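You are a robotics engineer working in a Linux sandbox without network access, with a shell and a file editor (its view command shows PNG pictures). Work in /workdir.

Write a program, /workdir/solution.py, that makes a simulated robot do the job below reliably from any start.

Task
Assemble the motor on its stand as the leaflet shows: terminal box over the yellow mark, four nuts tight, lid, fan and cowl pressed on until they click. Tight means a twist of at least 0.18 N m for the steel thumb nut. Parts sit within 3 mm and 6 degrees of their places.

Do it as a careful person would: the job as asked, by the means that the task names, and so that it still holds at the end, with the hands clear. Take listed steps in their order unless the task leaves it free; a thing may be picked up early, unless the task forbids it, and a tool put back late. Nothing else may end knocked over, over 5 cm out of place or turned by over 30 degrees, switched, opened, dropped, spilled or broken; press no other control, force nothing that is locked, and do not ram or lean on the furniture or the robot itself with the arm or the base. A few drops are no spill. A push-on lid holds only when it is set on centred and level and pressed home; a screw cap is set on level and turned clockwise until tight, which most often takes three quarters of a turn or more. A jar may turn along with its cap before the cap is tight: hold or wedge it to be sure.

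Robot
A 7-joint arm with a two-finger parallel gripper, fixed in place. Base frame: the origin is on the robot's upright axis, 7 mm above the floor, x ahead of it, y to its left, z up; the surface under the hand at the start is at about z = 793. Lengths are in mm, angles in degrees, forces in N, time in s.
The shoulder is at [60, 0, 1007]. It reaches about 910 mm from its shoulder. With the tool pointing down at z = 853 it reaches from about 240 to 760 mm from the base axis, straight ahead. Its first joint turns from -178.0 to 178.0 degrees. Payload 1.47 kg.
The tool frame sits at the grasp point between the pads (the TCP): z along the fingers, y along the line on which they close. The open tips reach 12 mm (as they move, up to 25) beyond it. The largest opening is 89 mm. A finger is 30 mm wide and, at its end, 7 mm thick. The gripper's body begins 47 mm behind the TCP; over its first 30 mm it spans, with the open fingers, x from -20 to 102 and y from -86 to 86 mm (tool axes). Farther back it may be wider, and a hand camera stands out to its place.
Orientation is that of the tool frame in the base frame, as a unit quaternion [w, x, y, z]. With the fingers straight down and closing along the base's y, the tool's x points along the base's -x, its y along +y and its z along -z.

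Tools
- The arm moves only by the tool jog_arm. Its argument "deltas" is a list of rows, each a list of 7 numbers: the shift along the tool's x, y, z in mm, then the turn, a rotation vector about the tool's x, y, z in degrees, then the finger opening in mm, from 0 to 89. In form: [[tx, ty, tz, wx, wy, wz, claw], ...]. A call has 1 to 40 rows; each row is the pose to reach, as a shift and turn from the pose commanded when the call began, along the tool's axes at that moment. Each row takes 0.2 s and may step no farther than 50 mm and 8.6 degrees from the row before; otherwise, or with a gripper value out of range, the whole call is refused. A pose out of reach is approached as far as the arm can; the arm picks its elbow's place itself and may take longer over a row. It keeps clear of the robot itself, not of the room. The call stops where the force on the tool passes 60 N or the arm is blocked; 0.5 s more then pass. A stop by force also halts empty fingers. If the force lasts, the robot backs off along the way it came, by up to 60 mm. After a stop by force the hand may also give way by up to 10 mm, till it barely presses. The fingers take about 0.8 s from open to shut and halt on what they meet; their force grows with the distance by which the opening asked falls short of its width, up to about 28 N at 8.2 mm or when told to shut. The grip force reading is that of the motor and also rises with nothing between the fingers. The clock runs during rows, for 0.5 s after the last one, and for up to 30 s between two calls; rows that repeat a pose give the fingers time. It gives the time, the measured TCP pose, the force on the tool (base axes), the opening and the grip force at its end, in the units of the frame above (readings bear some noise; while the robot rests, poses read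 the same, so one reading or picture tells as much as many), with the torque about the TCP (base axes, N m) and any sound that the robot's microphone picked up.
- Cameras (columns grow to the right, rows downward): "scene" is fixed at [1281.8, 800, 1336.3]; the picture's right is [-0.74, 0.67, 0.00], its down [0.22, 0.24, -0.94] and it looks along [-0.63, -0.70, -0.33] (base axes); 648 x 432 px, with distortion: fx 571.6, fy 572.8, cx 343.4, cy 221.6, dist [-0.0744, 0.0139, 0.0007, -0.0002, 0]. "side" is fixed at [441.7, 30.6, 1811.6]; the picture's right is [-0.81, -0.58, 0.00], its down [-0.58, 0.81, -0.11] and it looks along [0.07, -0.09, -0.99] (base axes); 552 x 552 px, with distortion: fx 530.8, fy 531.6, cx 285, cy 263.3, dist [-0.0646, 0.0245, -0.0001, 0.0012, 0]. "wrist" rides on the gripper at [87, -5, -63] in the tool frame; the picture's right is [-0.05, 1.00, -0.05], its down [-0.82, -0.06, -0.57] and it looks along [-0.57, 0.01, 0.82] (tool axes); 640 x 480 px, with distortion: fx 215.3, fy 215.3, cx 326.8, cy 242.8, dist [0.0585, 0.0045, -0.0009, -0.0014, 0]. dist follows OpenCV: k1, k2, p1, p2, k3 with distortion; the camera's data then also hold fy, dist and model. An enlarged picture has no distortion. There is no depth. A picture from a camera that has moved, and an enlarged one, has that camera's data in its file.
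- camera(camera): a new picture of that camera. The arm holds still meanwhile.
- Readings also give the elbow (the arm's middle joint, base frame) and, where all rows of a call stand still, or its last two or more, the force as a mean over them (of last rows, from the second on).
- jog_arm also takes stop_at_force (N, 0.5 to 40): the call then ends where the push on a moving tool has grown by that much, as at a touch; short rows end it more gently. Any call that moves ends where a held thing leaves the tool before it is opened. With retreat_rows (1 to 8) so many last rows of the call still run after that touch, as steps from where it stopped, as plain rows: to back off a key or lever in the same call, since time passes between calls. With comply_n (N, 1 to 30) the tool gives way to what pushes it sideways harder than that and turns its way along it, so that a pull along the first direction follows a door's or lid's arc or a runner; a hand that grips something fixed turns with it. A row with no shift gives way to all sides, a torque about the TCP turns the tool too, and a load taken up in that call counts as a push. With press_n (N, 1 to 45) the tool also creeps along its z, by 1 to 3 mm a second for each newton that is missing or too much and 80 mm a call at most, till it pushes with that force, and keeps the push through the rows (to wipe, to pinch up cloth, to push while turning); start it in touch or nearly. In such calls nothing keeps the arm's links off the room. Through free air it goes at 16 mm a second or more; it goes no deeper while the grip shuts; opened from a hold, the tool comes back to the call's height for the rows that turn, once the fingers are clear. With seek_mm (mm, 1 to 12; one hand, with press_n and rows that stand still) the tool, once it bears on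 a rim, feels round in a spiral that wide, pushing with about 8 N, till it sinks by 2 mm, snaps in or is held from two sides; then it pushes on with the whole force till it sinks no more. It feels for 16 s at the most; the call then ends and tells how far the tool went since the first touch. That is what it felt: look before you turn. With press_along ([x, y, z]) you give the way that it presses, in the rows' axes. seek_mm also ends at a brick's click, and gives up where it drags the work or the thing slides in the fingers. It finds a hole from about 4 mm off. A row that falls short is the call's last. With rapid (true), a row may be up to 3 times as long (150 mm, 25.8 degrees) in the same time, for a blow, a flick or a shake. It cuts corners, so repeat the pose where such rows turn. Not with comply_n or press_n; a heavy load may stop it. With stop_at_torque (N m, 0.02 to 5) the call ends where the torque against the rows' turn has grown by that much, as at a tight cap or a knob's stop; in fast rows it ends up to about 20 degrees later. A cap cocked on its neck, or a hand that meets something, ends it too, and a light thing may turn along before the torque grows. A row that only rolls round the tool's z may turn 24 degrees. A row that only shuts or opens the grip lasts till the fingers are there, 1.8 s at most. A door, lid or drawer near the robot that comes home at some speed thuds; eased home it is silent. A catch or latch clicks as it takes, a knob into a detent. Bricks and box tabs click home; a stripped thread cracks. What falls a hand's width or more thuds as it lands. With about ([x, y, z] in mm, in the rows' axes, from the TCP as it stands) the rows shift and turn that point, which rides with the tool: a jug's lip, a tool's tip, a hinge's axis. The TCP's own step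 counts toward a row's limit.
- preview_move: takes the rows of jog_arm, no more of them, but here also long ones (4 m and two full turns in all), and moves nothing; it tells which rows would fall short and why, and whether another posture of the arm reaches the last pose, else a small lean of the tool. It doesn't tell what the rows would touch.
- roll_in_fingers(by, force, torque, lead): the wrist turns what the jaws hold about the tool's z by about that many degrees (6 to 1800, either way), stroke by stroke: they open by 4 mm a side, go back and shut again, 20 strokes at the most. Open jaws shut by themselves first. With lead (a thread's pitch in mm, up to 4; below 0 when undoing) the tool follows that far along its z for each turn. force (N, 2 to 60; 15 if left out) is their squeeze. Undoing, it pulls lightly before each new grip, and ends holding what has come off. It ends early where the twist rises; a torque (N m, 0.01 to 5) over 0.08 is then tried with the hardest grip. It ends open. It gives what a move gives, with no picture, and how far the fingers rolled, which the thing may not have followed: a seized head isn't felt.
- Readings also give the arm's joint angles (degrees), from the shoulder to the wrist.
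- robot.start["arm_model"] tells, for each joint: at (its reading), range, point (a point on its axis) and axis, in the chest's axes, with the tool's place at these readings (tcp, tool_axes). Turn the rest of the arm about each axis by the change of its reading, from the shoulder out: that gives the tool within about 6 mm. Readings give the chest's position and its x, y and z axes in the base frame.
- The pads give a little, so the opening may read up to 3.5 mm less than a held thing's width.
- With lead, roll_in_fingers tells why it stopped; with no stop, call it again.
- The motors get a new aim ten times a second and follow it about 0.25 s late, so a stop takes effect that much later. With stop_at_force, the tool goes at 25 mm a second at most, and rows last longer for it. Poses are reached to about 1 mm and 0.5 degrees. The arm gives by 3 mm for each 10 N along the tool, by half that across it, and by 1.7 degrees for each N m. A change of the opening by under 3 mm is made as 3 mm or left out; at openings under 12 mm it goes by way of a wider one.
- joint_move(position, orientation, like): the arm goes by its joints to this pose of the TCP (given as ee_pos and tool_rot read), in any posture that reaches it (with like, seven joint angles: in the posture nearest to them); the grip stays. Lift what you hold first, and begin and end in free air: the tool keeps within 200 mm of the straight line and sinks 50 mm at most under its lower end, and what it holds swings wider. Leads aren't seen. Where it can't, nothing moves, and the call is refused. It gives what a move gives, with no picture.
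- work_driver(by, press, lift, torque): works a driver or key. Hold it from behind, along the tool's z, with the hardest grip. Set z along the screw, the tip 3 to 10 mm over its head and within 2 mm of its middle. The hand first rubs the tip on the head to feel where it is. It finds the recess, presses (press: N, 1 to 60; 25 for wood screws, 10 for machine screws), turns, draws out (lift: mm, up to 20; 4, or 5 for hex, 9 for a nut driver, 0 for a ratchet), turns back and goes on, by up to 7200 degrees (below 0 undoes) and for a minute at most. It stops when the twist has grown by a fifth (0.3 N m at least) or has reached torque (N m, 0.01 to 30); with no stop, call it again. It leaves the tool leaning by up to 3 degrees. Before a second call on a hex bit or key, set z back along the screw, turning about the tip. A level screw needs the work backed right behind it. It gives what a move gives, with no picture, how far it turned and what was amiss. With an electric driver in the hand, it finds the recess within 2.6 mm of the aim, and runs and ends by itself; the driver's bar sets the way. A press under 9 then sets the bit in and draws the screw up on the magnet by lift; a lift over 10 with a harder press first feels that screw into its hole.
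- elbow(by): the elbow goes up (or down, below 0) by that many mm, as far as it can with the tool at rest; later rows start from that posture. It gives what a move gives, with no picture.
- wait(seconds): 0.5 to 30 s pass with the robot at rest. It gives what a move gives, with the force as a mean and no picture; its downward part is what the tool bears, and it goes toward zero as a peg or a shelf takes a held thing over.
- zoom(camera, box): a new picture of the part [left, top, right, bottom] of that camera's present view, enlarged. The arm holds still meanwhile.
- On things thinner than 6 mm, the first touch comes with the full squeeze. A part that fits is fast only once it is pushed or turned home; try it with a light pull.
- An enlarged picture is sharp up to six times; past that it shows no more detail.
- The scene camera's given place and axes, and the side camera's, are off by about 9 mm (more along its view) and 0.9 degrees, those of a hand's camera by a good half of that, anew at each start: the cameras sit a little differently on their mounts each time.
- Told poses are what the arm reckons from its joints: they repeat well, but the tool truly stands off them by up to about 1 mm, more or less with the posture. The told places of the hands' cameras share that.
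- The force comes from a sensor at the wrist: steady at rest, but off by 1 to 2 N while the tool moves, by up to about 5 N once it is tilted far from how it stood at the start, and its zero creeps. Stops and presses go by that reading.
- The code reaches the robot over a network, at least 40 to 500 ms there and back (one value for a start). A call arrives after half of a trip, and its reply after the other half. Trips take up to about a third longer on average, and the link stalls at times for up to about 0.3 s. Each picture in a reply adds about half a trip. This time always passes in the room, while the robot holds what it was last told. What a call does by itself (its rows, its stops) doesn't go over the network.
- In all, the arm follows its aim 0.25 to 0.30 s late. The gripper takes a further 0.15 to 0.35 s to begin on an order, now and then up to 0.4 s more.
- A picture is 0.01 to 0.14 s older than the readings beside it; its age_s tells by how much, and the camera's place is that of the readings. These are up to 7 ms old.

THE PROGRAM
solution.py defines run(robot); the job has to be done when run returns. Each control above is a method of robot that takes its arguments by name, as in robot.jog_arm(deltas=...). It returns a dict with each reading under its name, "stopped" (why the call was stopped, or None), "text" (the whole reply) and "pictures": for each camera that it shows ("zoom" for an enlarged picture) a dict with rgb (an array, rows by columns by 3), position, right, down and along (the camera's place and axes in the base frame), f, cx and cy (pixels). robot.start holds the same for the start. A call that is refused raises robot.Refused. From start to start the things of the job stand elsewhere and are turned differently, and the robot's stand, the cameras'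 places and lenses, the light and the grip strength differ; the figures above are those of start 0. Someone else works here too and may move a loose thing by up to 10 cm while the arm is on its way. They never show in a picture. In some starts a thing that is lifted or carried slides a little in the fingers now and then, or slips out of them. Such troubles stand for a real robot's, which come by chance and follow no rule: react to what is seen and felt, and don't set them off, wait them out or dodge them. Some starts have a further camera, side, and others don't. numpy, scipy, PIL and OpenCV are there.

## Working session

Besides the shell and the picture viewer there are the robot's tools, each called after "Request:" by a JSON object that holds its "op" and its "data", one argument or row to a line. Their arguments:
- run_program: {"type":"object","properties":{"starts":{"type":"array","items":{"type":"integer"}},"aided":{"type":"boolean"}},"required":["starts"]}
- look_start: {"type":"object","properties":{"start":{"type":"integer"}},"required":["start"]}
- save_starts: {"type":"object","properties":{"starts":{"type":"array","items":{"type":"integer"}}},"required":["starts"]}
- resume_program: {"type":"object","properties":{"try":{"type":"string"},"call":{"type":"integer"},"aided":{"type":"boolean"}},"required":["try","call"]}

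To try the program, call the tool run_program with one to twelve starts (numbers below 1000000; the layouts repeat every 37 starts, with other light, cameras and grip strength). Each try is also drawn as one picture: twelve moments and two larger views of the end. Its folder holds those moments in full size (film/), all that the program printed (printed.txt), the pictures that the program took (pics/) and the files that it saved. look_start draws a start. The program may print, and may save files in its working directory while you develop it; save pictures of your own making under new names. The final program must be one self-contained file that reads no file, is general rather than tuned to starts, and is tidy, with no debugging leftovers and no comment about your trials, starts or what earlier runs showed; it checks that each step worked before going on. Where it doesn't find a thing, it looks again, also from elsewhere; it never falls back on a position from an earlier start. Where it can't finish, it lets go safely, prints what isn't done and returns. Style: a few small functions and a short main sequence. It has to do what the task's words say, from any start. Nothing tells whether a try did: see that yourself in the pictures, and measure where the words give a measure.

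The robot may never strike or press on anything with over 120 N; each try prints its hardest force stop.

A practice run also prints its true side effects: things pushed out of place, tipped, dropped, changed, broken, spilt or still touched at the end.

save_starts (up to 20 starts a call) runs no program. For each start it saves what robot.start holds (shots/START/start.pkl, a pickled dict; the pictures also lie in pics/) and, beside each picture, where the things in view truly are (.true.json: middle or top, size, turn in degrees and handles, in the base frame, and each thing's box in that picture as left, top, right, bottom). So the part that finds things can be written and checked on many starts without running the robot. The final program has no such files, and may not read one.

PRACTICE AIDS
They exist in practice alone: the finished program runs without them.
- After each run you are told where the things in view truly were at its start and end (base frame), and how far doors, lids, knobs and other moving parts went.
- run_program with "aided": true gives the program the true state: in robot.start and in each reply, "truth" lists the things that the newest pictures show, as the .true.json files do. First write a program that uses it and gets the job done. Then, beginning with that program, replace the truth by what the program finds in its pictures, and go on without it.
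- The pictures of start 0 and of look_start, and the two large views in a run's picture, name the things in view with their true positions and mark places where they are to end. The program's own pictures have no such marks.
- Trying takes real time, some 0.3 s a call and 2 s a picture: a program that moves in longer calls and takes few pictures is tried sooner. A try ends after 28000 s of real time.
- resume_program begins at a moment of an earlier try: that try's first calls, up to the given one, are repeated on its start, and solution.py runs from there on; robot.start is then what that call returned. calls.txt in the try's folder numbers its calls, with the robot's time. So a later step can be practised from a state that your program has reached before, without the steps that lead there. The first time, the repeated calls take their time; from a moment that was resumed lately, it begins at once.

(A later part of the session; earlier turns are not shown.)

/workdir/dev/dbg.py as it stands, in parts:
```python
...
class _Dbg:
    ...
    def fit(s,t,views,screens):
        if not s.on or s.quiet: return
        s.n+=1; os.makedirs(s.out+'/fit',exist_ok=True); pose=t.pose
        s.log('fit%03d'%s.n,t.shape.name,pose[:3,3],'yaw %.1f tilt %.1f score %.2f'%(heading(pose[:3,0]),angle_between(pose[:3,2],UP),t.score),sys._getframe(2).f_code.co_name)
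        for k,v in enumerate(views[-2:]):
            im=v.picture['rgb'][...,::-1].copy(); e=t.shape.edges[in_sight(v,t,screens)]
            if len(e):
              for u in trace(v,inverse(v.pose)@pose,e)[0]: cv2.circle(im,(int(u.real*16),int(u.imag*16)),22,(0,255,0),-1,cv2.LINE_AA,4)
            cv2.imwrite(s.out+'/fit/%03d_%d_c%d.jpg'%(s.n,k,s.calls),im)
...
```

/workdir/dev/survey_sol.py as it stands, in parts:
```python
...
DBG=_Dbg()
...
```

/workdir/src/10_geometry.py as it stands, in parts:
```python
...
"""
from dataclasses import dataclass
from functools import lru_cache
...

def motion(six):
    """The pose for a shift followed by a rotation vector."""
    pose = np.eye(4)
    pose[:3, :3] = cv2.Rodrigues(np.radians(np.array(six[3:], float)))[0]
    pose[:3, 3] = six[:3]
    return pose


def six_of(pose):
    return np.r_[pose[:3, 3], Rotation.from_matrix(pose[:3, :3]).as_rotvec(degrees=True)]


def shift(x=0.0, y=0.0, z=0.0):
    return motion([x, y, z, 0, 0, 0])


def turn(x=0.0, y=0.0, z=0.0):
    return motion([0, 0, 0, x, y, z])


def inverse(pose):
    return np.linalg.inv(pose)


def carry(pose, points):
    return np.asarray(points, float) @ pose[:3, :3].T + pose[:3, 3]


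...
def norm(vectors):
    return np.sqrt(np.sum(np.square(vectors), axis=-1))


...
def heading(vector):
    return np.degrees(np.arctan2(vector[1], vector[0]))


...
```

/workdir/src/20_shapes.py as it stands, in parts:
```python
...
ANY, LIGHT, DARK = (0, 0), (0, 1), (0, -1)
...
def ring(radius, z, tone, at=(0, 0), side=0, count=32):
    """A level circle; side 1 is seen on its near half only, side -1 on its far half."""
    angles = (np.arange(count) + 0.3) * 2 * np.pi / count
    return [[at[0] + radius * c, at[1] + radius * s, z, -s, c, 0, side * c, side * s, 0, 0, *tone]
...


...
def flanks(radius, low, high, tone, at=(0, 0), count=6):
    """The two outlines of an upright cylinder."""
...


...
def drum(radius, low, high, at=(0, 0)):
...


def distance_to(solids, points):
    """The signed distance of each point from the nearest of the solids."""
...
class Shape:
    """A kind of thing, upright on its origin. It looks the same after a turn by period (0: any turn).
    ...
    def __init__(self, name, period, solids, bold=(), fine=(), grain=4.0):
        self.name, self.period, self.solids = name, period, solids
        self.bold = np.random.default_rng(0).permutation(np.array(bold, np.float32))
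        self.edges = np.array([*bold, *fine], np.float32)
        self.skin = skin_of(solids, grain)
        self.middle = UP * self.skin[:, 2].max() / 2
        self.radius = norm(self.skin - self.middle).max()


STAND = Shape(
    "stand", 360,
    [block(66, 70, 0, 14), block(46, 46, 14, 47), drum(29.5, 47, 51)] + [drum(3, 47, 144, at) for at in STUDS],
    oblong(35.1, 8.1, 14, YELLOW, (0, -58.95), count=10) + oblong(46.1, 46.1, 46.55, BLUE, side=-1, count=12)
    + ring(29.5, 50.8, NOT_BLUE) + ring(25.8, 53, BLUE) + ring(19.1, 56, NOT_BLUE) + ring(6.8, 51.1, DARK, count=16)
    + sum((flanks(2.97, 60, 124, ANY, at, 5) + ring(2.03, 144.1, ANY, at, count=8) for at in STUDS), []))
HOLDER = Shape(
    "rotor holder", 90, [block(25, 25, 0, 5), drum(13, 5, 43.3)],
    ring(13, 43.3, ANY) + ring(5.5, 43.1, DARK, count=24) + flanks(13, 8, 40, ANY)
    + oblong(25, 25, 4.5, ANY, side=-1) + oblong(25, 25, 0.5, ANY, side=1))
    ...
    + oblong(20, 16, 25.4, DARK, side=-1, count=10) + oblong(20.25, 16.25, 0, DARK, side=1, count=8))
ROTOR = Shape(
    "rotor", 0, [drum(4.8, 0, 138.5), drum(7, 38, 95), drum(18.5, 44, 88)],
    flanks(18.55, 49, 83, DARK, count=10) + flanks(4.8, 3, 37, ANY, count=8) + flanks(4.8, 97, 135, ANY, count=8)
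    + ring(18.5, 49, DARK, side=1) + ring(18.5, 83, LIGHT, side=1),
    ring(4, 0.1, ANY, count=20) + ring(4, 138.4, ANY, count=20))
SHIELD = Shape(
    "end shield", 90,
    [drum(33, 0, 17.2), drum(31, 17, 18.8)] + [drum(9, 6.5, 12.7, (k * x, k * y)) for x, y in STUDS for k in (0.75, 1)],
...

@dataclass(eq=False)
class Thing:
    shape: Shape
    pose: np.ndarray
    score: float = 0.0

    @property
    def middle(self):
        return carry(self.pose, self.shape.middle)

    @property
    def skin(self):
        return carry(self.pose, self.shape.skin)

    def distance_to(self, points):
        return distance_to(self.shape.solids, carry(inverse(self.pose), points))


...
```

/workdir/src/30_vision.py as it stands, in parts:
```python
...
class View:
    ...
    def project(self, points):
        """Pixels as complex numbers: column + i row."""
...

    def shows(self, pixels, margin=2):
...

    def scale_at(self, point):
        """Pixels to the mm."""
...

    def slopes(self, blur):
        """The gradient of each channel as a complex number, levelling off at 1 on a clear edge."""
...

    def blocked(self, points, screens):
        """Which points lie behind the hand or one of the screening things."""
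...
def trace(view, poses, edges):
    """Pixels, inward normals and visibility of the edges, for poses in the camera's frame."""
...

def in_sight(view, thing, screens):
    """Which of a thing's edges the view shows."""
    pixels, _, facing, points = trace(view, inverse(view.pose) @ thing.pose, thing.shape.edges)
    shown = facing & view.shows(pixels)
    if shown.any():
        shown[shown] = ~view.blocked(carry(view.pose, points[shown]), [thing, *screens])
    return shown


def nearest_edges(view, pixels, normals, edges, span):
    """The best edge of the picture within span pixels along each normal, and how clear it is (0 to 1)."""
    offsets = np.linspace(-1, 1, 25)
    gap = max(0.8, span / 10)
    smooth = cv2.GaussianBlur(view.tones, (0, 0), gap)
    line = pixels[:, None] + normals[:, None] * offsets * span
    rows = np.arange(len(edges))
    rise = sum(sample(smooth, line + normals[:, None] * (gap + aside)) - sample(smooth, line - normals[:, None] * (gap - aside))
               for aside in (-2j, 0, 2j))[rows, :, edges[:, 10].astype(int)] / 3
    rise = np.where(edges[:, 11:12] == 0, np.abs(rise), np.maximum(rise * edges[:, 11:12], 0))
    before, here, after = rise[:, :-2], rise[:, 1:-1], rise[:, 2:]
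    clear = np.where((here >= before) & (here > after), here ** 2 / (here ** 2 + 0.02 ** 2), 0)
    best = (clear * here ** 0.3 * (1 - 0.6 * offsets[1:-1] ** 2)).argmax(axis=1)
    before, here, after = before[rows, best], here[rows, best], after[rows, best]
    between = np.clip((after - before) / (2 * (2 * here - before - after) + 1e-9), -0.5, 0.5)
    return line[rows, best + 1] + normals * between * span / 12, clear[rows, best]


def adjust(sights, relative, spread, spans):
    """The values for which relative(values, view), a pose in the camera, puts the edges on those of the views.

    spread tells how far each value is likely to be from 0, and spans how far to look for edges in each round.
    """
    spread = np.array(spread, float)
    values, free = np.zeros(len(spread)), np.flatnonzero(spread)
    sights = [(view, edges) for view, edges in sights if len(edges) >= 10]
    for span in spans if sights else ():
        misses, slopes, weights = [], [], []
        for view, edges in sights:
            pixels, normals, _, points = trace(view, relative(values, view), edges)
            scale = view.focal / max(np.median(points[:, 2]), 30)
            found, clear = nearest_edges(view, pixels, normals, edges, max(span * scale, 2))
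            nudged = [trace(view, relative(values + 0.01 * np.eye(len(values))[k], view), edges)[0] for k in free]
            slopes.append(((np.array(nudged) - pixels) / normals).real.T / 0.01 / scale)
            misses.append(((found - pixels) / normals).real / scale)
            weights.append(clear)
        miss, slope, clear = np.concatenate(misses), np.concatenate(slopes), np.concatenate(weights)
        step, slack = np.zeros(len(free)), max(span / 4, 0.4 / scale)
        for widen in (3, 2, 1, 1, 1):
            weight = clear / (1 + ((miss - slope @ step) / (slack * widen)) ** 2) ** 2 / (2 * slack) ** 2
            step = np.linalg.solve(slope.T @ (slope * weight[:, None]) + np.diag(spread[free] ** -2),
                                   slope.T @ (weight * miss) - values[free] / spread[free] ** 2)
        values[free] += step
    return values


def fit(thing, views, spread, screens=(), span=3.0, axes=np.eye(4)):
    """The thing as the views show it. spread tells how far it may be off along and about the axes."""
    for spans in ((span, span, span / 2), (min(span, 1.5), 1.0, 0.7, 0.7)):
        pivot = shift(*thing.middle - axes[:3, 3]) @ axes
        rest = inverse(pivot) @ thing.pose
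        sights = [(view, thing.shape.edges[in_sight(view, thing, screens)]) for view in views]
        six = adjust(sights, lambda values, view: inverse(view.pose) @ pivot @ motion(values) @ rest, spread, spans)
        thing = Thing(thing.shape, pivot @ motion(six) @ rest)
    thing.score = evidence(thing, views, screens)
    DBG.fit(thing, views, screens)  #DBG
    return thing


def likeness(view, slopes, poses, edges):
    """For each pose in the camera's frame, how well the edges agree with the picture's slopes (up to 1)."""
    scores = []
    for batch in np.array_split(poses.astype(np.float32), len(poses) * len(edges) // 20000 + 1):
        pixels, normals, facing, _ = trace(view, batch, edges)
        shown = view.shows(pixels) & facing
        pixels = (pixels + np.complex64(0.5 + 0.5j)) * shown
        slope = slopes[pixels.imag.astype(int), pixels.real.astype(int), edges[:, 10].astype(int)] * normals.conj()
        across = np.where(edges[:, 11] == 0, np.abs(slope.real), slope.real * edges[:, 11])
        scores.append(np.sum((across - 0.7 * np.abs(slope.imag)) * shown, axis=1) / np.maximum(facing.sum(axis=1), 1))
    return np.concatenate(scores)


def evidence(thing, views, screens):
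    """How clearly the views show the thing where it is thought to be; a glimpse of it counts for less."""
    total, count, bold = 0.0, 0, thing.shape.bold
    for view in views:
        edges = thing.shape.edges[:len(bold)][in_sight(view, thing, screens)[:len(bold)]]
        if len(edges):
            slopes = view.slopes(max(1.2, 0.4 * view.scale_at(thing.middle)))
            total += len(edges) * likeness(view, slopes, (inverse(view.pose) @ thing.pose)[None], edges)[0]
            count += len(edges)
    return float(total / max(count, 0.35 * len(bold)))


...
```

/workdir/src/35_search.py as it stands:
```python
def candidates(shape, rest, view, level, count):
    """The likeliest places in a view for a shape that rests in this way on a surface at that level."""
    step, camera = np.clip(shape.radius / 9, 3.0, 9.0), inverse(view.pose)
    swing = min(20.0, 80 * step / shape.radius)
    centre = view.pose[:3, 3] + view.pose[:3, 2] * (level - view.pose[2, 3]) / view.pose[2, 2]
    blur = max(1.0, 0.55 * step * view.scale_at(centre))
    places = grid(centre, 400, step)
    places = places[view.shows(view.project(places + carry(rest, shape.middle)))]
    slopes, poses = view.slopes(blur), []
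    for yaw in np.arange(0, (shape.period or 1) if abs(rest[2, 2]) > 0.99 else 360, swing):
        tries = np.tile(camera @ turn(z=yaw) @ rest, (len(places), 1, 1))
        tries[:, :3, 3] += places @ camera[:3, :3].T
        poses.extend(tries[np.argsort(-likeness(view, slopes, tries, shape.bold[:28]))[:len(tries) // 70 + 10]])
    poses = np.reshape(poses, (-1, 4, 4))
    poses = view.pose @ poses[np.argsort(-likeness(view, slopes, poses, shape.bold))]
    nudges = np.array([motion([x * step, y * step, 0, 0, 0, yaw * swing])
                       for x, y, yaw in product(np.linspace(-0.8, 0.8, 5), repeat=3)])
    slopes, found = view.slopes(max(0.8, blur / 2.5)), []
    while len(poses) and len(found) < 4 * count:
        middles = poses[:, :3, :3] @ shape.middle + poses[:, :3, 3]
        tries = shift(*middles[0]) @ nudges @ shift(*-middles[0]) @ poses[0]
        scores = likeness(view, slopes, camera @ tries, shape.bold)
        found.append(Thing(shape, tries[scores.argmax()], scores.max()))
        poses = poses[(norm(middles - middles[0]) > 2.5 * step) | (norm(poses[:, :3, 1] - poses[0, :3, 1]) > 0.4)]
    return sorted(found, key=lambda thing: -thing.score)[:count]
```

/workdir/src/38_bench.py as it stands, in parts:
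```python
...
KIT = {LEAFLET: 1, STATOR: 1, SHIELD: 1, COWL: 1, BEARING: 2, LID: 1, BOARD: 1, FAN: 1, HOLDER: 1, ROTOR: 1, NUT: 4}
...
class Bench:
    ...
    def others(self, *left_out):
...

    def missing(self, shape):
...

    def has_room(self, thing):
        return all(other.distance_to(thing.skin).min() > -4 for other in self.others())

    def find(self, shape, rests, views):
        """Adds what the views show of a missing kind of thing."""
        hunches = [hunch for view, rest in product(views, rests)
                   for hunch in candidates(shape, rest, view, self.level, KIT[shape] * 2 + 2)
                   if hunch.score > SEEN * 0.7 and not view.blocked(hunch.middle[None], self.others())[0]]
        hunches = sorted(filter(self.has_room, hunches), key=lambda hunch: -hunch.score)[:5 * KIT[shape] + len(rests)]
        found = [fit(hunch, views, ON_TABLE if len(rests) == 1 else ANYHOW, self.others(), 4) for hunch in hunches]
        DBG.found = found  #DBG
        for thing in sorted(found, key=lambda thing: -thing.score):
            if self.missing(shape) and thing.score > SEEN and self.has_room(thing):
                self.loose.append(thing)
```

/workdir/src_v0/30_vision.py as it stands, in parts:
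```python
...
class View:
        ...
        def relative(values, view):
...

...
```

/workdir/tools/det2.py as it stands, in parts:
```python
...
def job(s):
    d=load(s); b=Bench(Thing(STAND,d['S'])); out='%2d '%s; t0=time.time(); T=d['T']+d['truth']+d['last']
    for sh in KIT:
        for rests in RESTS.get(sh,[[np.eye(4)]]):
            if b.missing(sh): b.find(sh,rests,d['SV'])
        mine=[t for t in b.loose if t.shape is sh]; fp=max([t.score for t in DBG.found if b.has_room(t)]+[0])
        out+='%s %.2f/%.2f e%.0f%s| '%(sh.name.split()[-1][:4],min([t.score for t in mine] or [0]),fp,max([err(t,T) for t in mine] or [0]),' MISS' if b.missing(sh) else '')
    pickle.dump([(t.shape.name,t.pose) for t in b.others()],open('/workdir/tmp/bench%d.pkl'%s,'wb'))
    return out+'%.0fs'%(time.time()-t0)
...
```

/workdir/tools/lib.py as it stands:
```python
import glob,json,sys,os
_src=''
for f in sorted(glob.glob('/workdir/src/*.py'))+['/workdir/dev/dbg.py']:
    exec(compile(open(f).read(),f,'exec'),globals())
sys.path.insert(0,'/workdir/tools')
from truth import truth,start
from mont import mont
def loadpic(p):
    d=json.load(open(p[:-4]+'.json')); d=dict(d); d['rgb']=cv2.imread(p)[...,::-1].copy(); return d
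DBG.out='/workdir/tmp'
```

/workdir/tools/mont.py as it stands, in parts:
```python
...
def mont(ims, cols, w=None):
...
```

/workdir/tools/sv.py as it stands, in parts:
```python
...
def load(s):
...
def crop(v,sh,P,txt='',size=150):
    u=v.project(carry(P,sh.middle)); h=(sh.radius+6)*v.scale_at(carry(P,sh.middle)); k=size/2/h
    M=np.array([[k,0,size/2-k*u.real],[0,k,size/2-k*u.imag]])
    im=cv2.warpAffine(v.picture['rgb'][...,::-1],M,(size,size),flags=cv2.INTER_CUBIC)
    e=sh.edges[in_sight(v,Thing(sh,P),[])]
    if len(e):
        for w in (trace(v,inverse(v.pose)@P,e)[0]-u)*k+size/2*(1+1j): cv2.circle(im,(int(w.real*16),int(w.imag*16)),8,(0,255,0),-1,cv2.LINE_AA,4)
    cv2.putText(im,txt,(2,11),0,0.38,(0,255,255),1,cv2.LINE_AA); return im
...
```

```bash
cd /workdir && rm tmp/a.jpg; python3 - <<'E'
exec(open('/workdir/tools/sv.py').read())
ims=[]
for s in (31,17,29):
    d=load(s); t=[t for t in d['truth']+d['T'] if t['name']=='rotor'][0]; c=np.array(t['centre']); print(t)
    V=[v for v in d['V'] if v.shows(v.project(c),30)]
    for v in (V+V+V)[:4]:
        u=v.project(c); h=85*v.scale_at(c); k=200/h
        ims.append(cv2.warpAffine(v.picture['rgb'][...,::-1],np.array([[k,0,200-k*u.real],[0,k,200-k*u.imag]]),(400,400),flags=cv2.INTER_CUBIC))
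cv2.imwrite('/workdir/tmp/a.jpg',mont(ims,4))
E
```

```text
{'name': 'rotor', 'centre': [617.0, 349.0, 865.0], 'size': [37.0, 37.0, 138.0], 'yaw': -89.0, 'tilt': 16, 'foot_top_z': [793.0, 936.0]}
{'name': 'rotor', 'centre': [466.0, 280.0, 809.0], 'size': [37.0, 37.0, 138.0], 'yaw': 89.0, 'tilt': 90, 'foot_top_z': [784.0, 835.0]}
{'name': 'rotor', 'centre': [625.0, 193.0, 849.0], 'size': [37.0, 37.0, 138.0], 'yaw': -136.0, 'tilt': 55, 'foot_top_z': [788.0, 910.0]}
```

View /workdir/tmp/a.jpg

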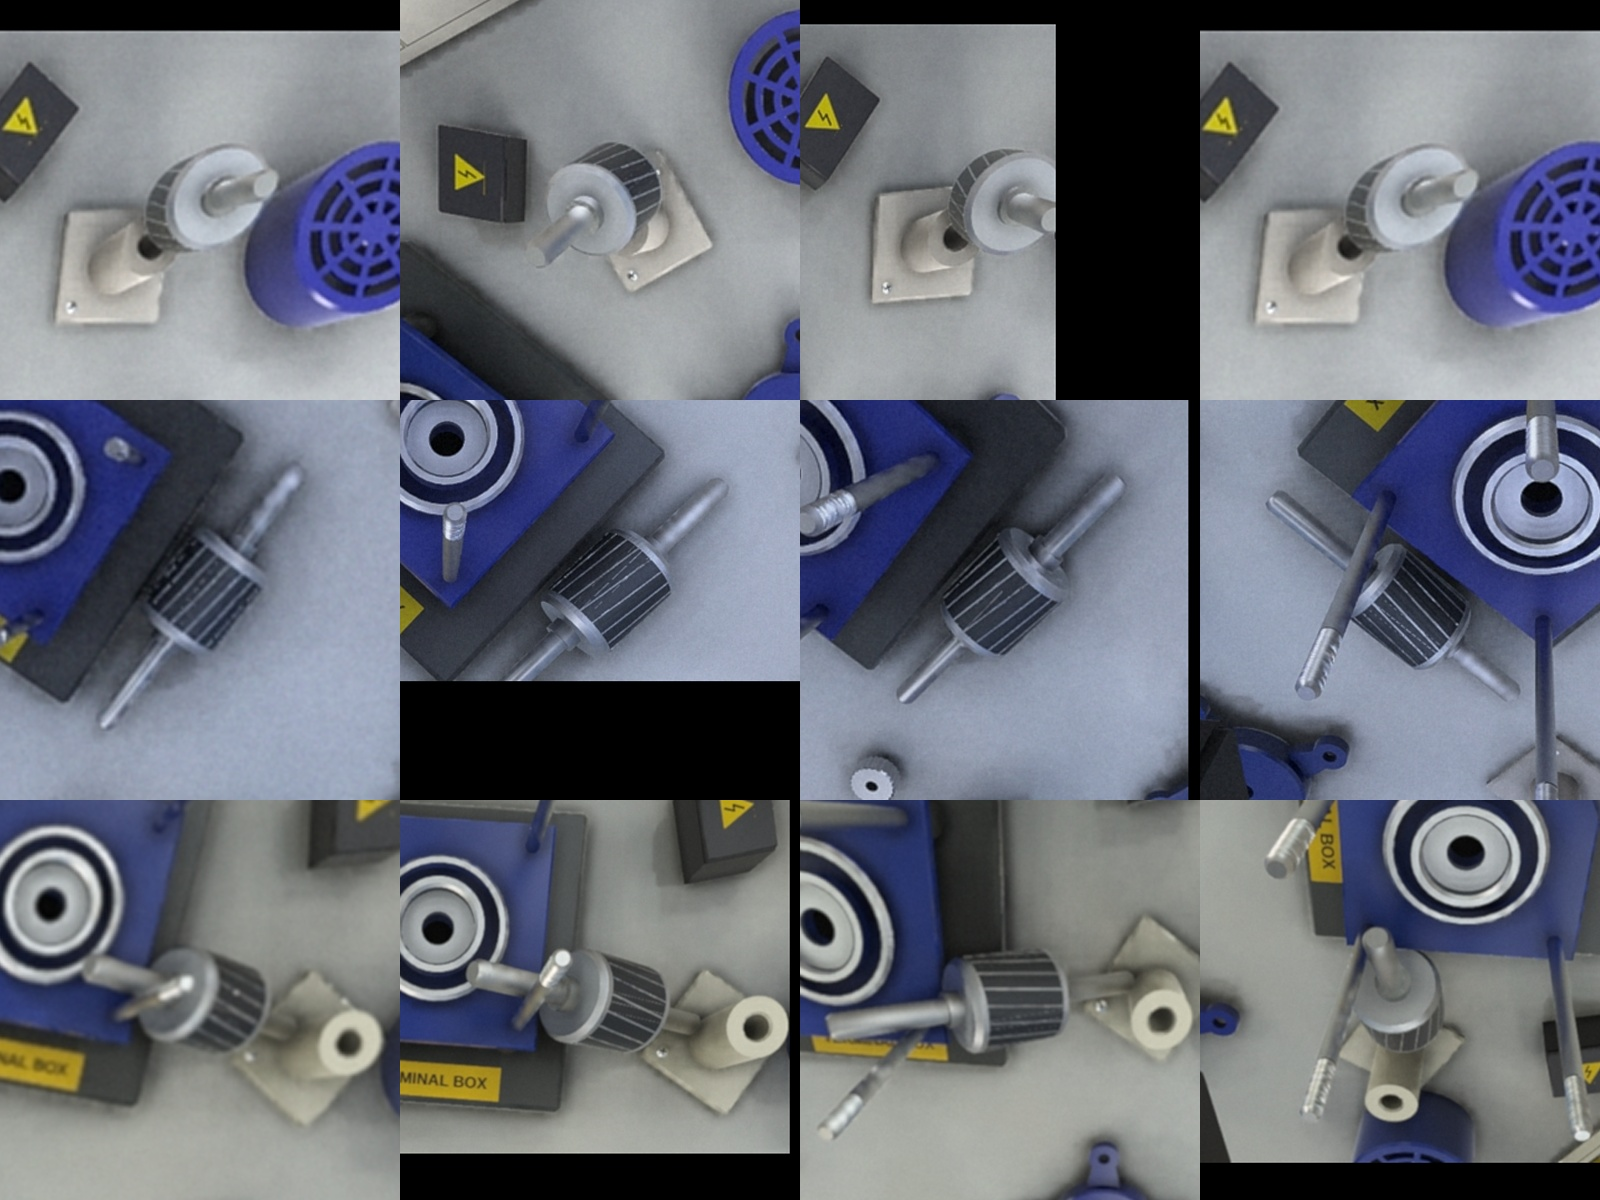

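```bash
cd /workdir && rm tmp/a.jpg; python3 - <<'E'
exec(open('/workdir/tools/sv.py').read())
DBG.quiet=1
S=[]
for s in (29,17,27):
    d=load(s); P=dict(pickle.load(open('/workdir/tmp/bench%d.pkl'%s,'rb')))['rotor']; st=[Thing(STAND,d['S'])]
    V=d['V'][1:6]
    R=[fit(Thing(ROTOR,Q),V,ANYHOW,st,4) for Q in (P,P@shift(z=66)@turn(y=180)@shift(z=-66))]; print([r.score for r in R],[six_of(r.pose) for r in R])
    for r in R:
        e=ROTOR.edges[len(ROTOR.bold):]; print('  ends',[round(float(likeness(v,v.slopes(1.2),(inverse(v.pose)@r.pose)[None],e[m])[0]),2) for v in V for m in [in_sight(v,r,st)[len(ROTOR.bold):]] if m.any()])
    S+=[(v,R[0],v.slopes(1.0)) for v in V]
for zs,rs in (((86,87,87.5,88,89),(15,16,16.5,17,17.5,18)),((43,44,44.5,45,46),(15,16,16.5,17,17.5,18))):
  for side in (1,-1):
    print(side)
    for z in zs: print(z,np.array([np.mean([likeness(v,sl,(inverse(v.pose)@r.pose)[None],np.array(ring(rr,z,ANY,side=side),np.float32))[0] for v,r,sl in S]) for rr in rs]))
E
```

```text
[0.5169501425344732, 0.4974747948024584] [array([648.63, 142.32, 808.12, -54.31,  34.14, 105.47]), array([602.08, 239.25, 885.2 , 117.9 , -74.26,  60.47])]
  ends [0.37, 0.59, 0.61, 0.44, 0.38]
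  ends [0.18, -0.08, 0.24, 0.3, -0.16]
[0.2814327532594854, 0.27741436795754865] [array([ 535.69,  279.8 ,  810.28, -125.85,    5.  ,  124.09]), array([403.8 , 290.27, 810.25, 125.35,  -4.77, 124.78])]
  ends [0.35, 0.34, 0.22, 0.42, 0.03]
  ends [0.16, 0.14, 0.0, 0.02, 0.04]
[0.5640095180564827, 0.5623213420175526] [array([496.7 , 237.36, 820.16, -79.9 ,  60.82,  80.88]), array([461.36, 364.78, 822.3 ,  81.5 , -61.9 ,  79.97])]
  ends [0.54, 0.71, 0.43, 0.55, 0.47]
  ends [-0.41, -0.2, 0.13, 0.02, -0.33]
1
86 [0.24 0.22 0.19 0.17 0.19 0.27]
87 [0.29 0.28 0.24 0.19 0.14 0.14]
87.5 [0.33 0.37 0.31 0.25 0.18 0.15]
88 [0.32 0.41 0.39 0.32 0.24 0.19]
89 [0.17 0.29 0.35 0.34 0.3  0.25]
-1
86 [0.07 0.11 0.13 0.15 0.17 0.19]
87 [0.09 0.14 0.18 0.21 0.2  0.23]
87.5 [0.11 0.21 0.23 0.24 0.23 0.21]
88 [0.17 0.26 0.25 0.24 0.22 0.19]
89 [0.17 0.21 0.19 0.15 0.1  0.12]
1
43 [0.22 0.21 0.23 0.24 0.18 0.15]
44 [0.31 0.29 0.28 0.3  0.28 0.22]
44.5 [0.32 0.3  0.3  0.32 0.3  0.26]
45 [0.31 0.29 0.3  0.33 0.35 0.3 ]
46 [0.27 0.29 0.29 0.31 0.34 0.37]
-1
43 [0.03 0.04 0.02 0.02 0.04 0.02]
44 [0.02 0.   0.01 0.   0.02 0.02]
44.5 [ 0.02 -0.    0.01  0.03  0.03  0.04]
45 [0.01 0.   0.02 0.02 0.03 0.03]
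46 [ 0.   -0.02 -0.    0.02  0.01  0.01]
```

```bash
cd /workdir && cat > tools/ed.py <<'E'
def sub(f,a,b,n=1):
    f='/workdir/'+f; s=open(f).read(); assert a in s,(f,a); open(f,'w').write(s.replace(a,b) if n==0 else s.replace(a,b,n))
def cut(f,a,b,new):
    f='/workdir/'+f; s=open(f).read(); i=s.index(a); j=s.index(b,i+1) if b else len(s); open(f,'w').write(s[:i]+new+s[j:])
E
python3 - <<'E'
exec(open('/workdir/tools/ed.py').read())
cut('src/20_shapes.py','ROTOR = Shape(','SHIELD = Shape(','''ROTOR = Shape(
    "rotor", 0, [drum(4.8, 0, 138.5), drum(7, 38, 95), drum(16.5, 44, 88), drum(18.5, 49, 83)],
    flanks(18.55, 49, 83, DARK, count=10) + flanks(4.8, 3, 37, ANY, count=8) + flanks(4.8, 97, 135, ANY, count=8)
    + ring(18.5, 49, DARK, side=1) + ring(18.5, 83, LIGHT, side=1) + ring(16.3, 88, ANY, count=24)
    + ring(4, 138.4, ANY, count=10),
    ring(4, 0.1, ANY, count=20) + ring(4, 138.4, ANY, count=20))
''')
exec(open('/workdir/tools/sv.py').read())
DBG.quiet=1
ims=[]
d=load(17); print([t for t in d['last'] if t['name']=='rotor']); P=dict(pickle.load(open('/workdir/tmp/bench17.pkl','rb')))['rotor']; print(six_of(P))
ims=[crop(v,ROTOR,P,'',330) for v in d['V'] if v.shows(v.project(carry(P,ROTOR.middle)),20)]
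cv2.imwrite('/workdir/tmp/a.jpg',mont(ims,5))
E
```

```text
[{'name': 'rotor', 'centre': [466.0, 280.0, 809.0], 'size': [37.0, 37.0, 138.0], 'yaw': 89.0, 'tilt': 90, 'foot_top_z': [784.0, 835.0]}]
[ 535.65  281.46  810.22 -125.38    4.09  125.38]
```

View /workdir/tmp/a.jpg

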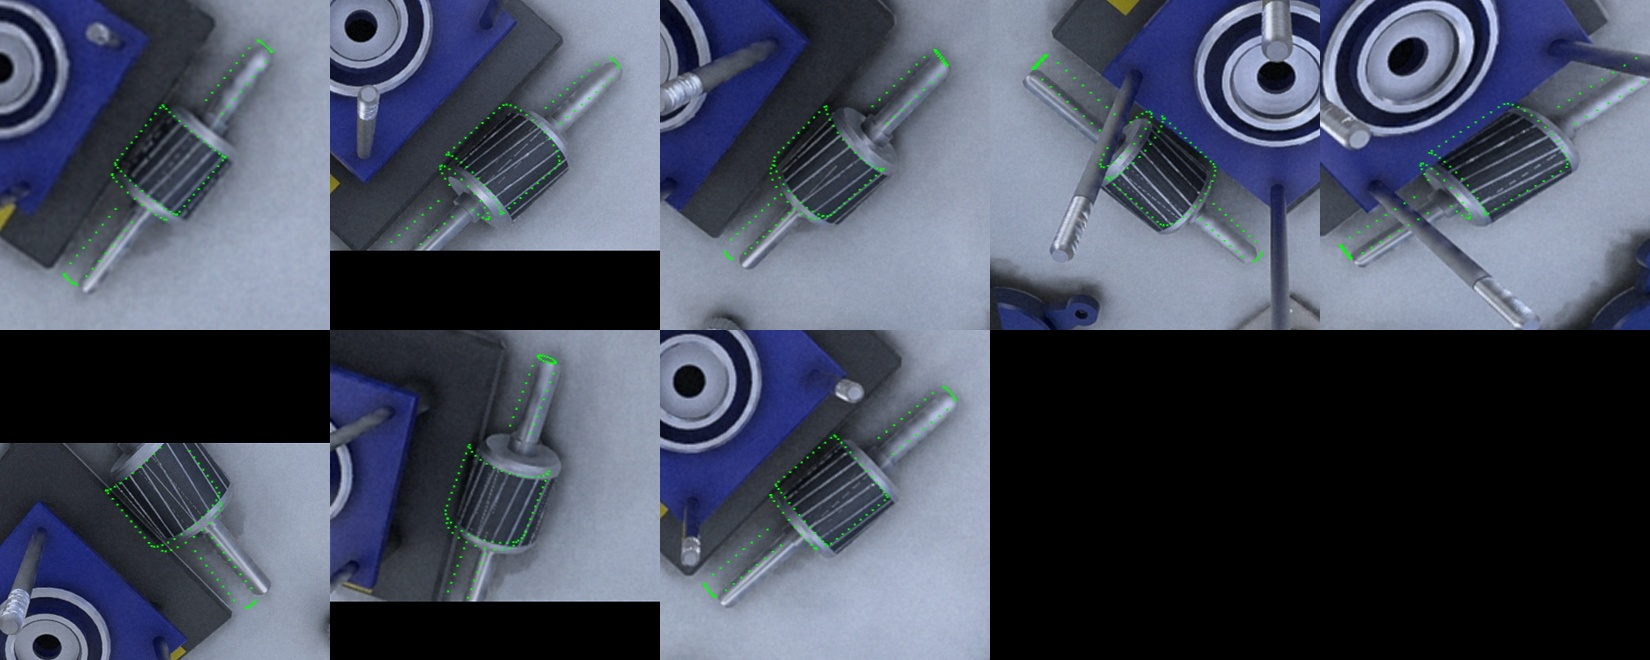

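```bash
cd /workdir && python3 - <<'E'
exec(open('/workdir/tools/ed.py').read())
f='src/30_vision.py'
sub(f,'''def adjust(sights, relative, spread, spans):
    """The values for which relative(values, view), a pose in the camera, puts the edges on those of the views.
''','''def adjust(sights, relative, values, spread, spans):
    """Changes the values until relative(values, view), a pose in the camera, puts the edges on those of the views.
''')
sub(f,'''    spread = np.array(spread, float)
    values, free = np.zeros(len(spread)), np.flatnonzero(spread)
    sights = [(view, edges) for view, edges in sights if len(edges) >= 10]
''','''    values, spread, free = np.array(values, float), np.array(spread, float), np.flatnonzero(spread)
''')
cut(f,'def in_sight(','def nearest_edges','''def sights_of(thing, edges, views, screens):
    """Pairs of a view and those of the thing's edges that it shows."""
    sights = []
    for view in views:
        pixels, _, facing, points = trace(view, inverse(view.pose) @ thing.pose, edges)
        shown = facing & view.shows(pixels)
        if shown.any():
            shown[shown] = ~view.blocked(carry(view.pose, points[shown]), [thing, *screens])
        sights += [(view, edges[shown])] * int(shown.sum() >= 8)
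    return sights


''')
cut(f,'def fit(','def likeness','')
cut(f,'def evidence(',None,'''def agreement(sights, poses, middle, blur):
    """For each pose, the sum of the likeness of all edges in sight, in pictures blurred by so many mm."""
    return sum((len(edges) * likeness(view, view.slopes(max(1.2, blur * view.scale_at(middle))),
                                      inverse(view.pose) @ poses, edges) for view, edges in sights), np.zeros(len(poses)))


def evidence(thing, edges, views, screens):
    """How clearly the views show these edges of the thing; a mere glimpse counts for less."""
    sights = sights_of(thing, edges, views, screens)
    count = max(sum(len(shown) for _, shown in sights), 0.3 * len(edges))
    return float(agreement(sights, thing.pose[None], thing.middle, 0.4)[0] / count)


def fit(thing, views, screens=(), axes=np.eye(3)):
    """The thing where the views show it, within its play along and about the axes."""
    pivot = shift(*thing.middle)
    pivot[:3, :3] = axes
    rest, play, dice = inverse(pivot) @ thing.pose, np.array(thing.play, float), np.random.default_rng(0)
    sights, best = sights_of(thing, thing.shape.bold, views, screens), np.zeros((1, 6))
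    for share in (1.0, 0.35, 0.15, 0.07):
        tries = best[dice.integers(len(best), size=700)] + share * dice.normal(size=(700, 6)) * (play > 0.5)
        scores = agreement(sights, pivot @ motion(tries * play) @ rest, thing.middle, 0.4 + 0.25 * share * play[:3].max())
        best = tries[np.argsort(0.5 * norm(tries) ** 2 - scores)[:12]]
    sights = sights_of(replace(thing, pose=pivot @ motion(best[0] * play) @ rest), thing.shape.edges, views, screens)
    six = adjust(sights, lambda values, view: inverse(view.pose) @ pivot @ motion(values) @ rest,
                 best[0] * play, play, (2, 1.5, 1.5, 1, 0.7, 0.7))
    found = replace(thing, pose=pivot @ motion(six) @ rest)
    found.score = evidence(found, thing.shape.bold, views, screens)
    DBG.fit(found, views, screens)  #DBG
    return found


def calibrate(stand, views):
    """The stand and the correction to the camera's told pose that fit all views together."""
    correction = np.eye(4)
    for spans in ((14, 14, 10, 10, 7), (7, 5, 4, 3, 2), (2, 1.5, 1, 0.7, 0.7)):
        values = adjust(sights_of(stand, STAND.edges, views, []),
                        lambda guess, view: inverse(view.pose @ motion(guess[6:])) @ stand.pose @ motion(guess[:6]),
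                        np.zeros(12), [20, 20, 20, 0, 0, 10, 5, 5, 5, 0.7, 0.7, 0.7], spans)
        stand, correction = Thing(STAND, stand.pose @ motion(values[:6]), FIRM), correction @ motion(values[6:])
        for view in views:
            view.pose = view.told @ correction
    stand.score = evidence(stand, STAND.bold, views, [])
    DBG.fit(stand, views, [])  #DBG
    return stand, correction
''')
sub('src/10_geometry.py','import dataclass','import dataclass, replace')
cut('src/10_geometry.py','def motion(','def six_of','''def motion(six):
    """The pose for a shift followed by a rotation vector, or a stack of them."""
    six = np.array(six, float)
    pose = np.zeros(six.shape[:-1] + (4, 4))
    pose[..., :3, :3] = Rotation.from_rotvec(six[..., 3:], degrees=True).as_matrix()
    pose[..., :3, 3], pose[..., 3, 3] = six[..., :3], 1
    return pose


''')
cut('src/20_shapes.py','@dataclass(eq=False)','    @property','''# How far a thing may be from where it is thought to be: along and about x, y and z.
ON_TABLE, ANYHOW, FIRM = (4, 4, 0.2, 0, 0, 6), (5, 5, 5, 6, 6, 6), (1, 1, 0, 0, 0, 0.3)


@dataclass(eq=False)
class Thing:
    shape: Shape
    pose: np.ndarray
    play: tuple = ON_TABLE
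    score: float = 0.0

''')
sub('src/20_shapes.py','''        self.edges = np.array([*bold, *fine], np.float32)
''','''        self.fine, self.edges = np.array(fine, np.float32), np.array([*bold, *fine], np.float32)
''')
sub('src/35_search.py','Thing(shape, tries[scores.argmax()], scores.max())','Thing(shape, tries[scores.argmax()], score=scores.max())')
sub('dev/dbg.py','e=t.shape.edges[in_sight(v,t,screens)]\n            if len(e):','\n            for _,e in sights_of(t,t.shape.edges,[v],screens):')
sub('tools/sv.py','e=sh.edges[in_sight(v,Thing(sh,P),[])]\n    if len(e):','for _,e in sights_of(Thing(sh,P),sh.edges,[v],[]):')
sub('src/38_bench.py','fit(hunch, views, ON_TABLE if len(rests) == 1 else ANYHOW, self.others(), 4)','fit(replace(hunch, play=ON_TABLE if len(rests) == 1 else ANYHOW), views, self.others())')
sub('src/38_bench.py','other.distance_to(thing.skin).min()','other.distance_to([thing.middle, *thing.skin]).min()')
sub('tools/det2.py','for sh in KIT:\n','for sh in [*KIT,HOLDER]:\n        if not b.missing(sh): continue\n')
E
time OMP_NUM_THREADS=1 python3 tools/det2.py 31 17 29 6
```

```text
31 leaf 0.85/0.85 e23| stat 0.72/0.00 e1| shie 0.45/0.00 e1| cowl 0.55/0.00 e1| bear 0.70/0.23 e2| lid 0.61/0.00 e1| boar 0.67/0.00 e2| fan 0.60/0.25 e1| hold 0.00/0.23 e0 MISS| roto 0.43/0.29 e1| nut 0.74/0.76 e2| hold 0.00/0.23 e0 MISS| 101s
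17 leaf 0.83/0.83 e-1| stat 0.77/0.28 e0| shie 0.49/0.00 e0| cowl 0.50/0.00 e0| bear 0.66/0.00 e1| lid 0.71/0.00 e0| boar 0.68/0.00 e1| fan 0.58/0.28 e1| hold 0.70/0.00 e-1| roto 0.47/0.12 e7| nut 0.72/0.73 e1| 61s
29 leaf 0.88/0.88 e23| stat 0.70/0.00 e0| shie 0.46/0.00 e1| cowl 0.45/0.00 e2| bear 0.63/0.00 e1| lid 0.51/0.00 e2| boar 0.64/0.00 e1| fan 0.54/0.00 e1| hold 0.73/0.00 e-1| roto 0.48/0.18 e1| nut 0.73/0.75 e2| 91s
 6 leaf 0.84/0.84 e24| stat 0.72/0.24 e1| shie 0.45/0.00 e2| cowl 0.38/0.00 e2| bear 0.57/0.00 e2| lid 0.55/0.27 e1| boar 0.66/0.00 e1| fan 0.62/0.28 e2| hold 0.74/0.23 e-1| roto 0.57/0.27 e6| nut 0.77/0.77 e1| 65s
real	2m46.817s
user	4m58.565s
sys	0m17.578s
```

```bash
cd /workdir && rm tmp/a.jpg; python3 - <<'E'
exec(open('/workdir/tools/sv.py').read())
DBG.quiet=1
SH={s.name:s for s in [*KIT,STAND]}
d=load(31); B=[Thing(SH[n],P) for n,P in pickle.load(open('/workdir/tmp/bench31.pkl','rb'))]; r=[t for t in B if t.shape is ROTOR][0]; z0=d['S'][2,3]
print(six_of(r.pose))
ims=[]
for k,v in enumerate(d['V']):
    if not v.shows(v.project(r.pose[:3,3]),10): continue
    C=candidates(HOLDER,np.eye(4),v,z0,14)
    print(k,[(round(float(c.score),2),round(norm(c.pose[:2,3]-r.pose[:2,3]))) for c in C])
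    c=[c for c in C if norm(c.pose[:2,3]-r.pose[:2,3])<32]
    if c: f=fit(c[0],d['V'],B); print('   ',f.score,six_of(f.pose),v.blocked(f.middle[None],B)); ims.append(crop(v,HOLDER,f.pose,'',250))
d=load(17); B=[Thing(SH[n],P) for n,P in pickle.load(open('/workdir/tmp/bench17.pkl','rb'))]; r=[t for t in B if t.shape is ROTOR][0]; O=[t for t in B if t is not r]
print(r.middle, heading(r.pose[:3,2]))
for V in (d['SV'],d['V'],d['V'][2:3]):
    f=fit(r,V,O); print(f.middle,heading(f.pose[:3,2]),f.score)
    f=fit(Thing(ROTOR,shift(466,280,d['S'][2,3]+18.5)@turn(z=179)@turn(y=90)@shift(z=-69.25),(1,1,0.2,0,0,1)),V,O); print('  true',f.middle,heading(f.pose[:3,2]),f.score)
ims+=[crop(v,ROTOR,f.pose,'',250) for v in d['V'] if v.shows(v.project(f.middle),20)]
cv2.imwrite('/workdir/tmp/a.jpg',mont(ims,6))
E
```

```text
[ 635.93  349.25  799.3    22.88   -0.7  -165.06]
0 [(0.59, 180), (0.59, 180), (0.58, 180), (0.52, 325), (0.51, 325), (0.48, 325), (0.48, 409), (0.48, 409), (0.47, 409), (0.42, 29), (0.37, 31), (0.34, 31), (0.34, 493), (0.32, 372)]
    0.49328985987482843 [605.65 345.46 792.94   0.    -0.    44.74] [False]
3 [(0.48, 178), (0.48, 178), (0.48, 178), (0.35, 31), (0.3, 89), (0.29, 86), (0.28, 86), (0.28, 86), (0.27, 146), (0.27, 140), (0.27, 181), (0.27, 181), (0.27, 181), (0.27, 140)]
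    0.49249265000626846 [605.66 345.46 792.93  -0.    -0.    44.59] [False]
8 [(0.41, 184), (0.4, 186), (0.38, 186), (0.37, 186), (0.36, 113), (0.35, 113), (0.33, 113), (0.33, 113), (0.33, 99), (0.32, 109), (0.31, 112), (0.3, 99), (0.3, 99), (0.3, 99)]
9 [(0.39, 111), (0.36, 111), (0.34, 111), (0.34, 111), (0.32, 87), (0.28, 97), (0.28, 76), (0.28, 197), (0.27, 89), (0.27, 246), (0.27, 193), (0.27, 193), (0.26, 259), (0.26, 245)]
10 [(0.55, 321), (0.54, 321), (0.54, 321), (0.52, 321), (0.29, 206), (0.29, 85), (0.29, 213), (0.28, 207), (0.28, 373), (0.28, 85), (0.28, 85), (0.27, 212), (0.27, 212), (0.27, 316)]
14 [(0.47, 320), (0.47, 320), (0.47, 181), (0.47, 181), (0.46, 181), (0.46, 320), (0.45, 320), (0.41, 32), (0.38, 32), (0.34, 365), (0.33, 364), (0.32, 232), (0.32, 232), (0.32, 149)]
    0.49157433111391297 [605.62 345.51 792.95   0.     0.    44.8 ] [False]
[472.88 279.53 810.23] 0.3567360915811707
[472.86 279.51 810.24] 0.3521223759960354 0.46988023604665485
  true [466.34 279.51 810.18] -179.54411788438358 0.46988008656633007
[472.85 280.34 810.05] -0.999970671387346 0.43440200810444385
  true [466.35 280.44 810.02] 179.01089287133684 0.4471513985389441
[472.9  279.19 810.23] 0.7895697973222131 0.4183716433388846
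  true [466.41 280.54 810.21] 178.92491625659702 0.4710451632129903
```

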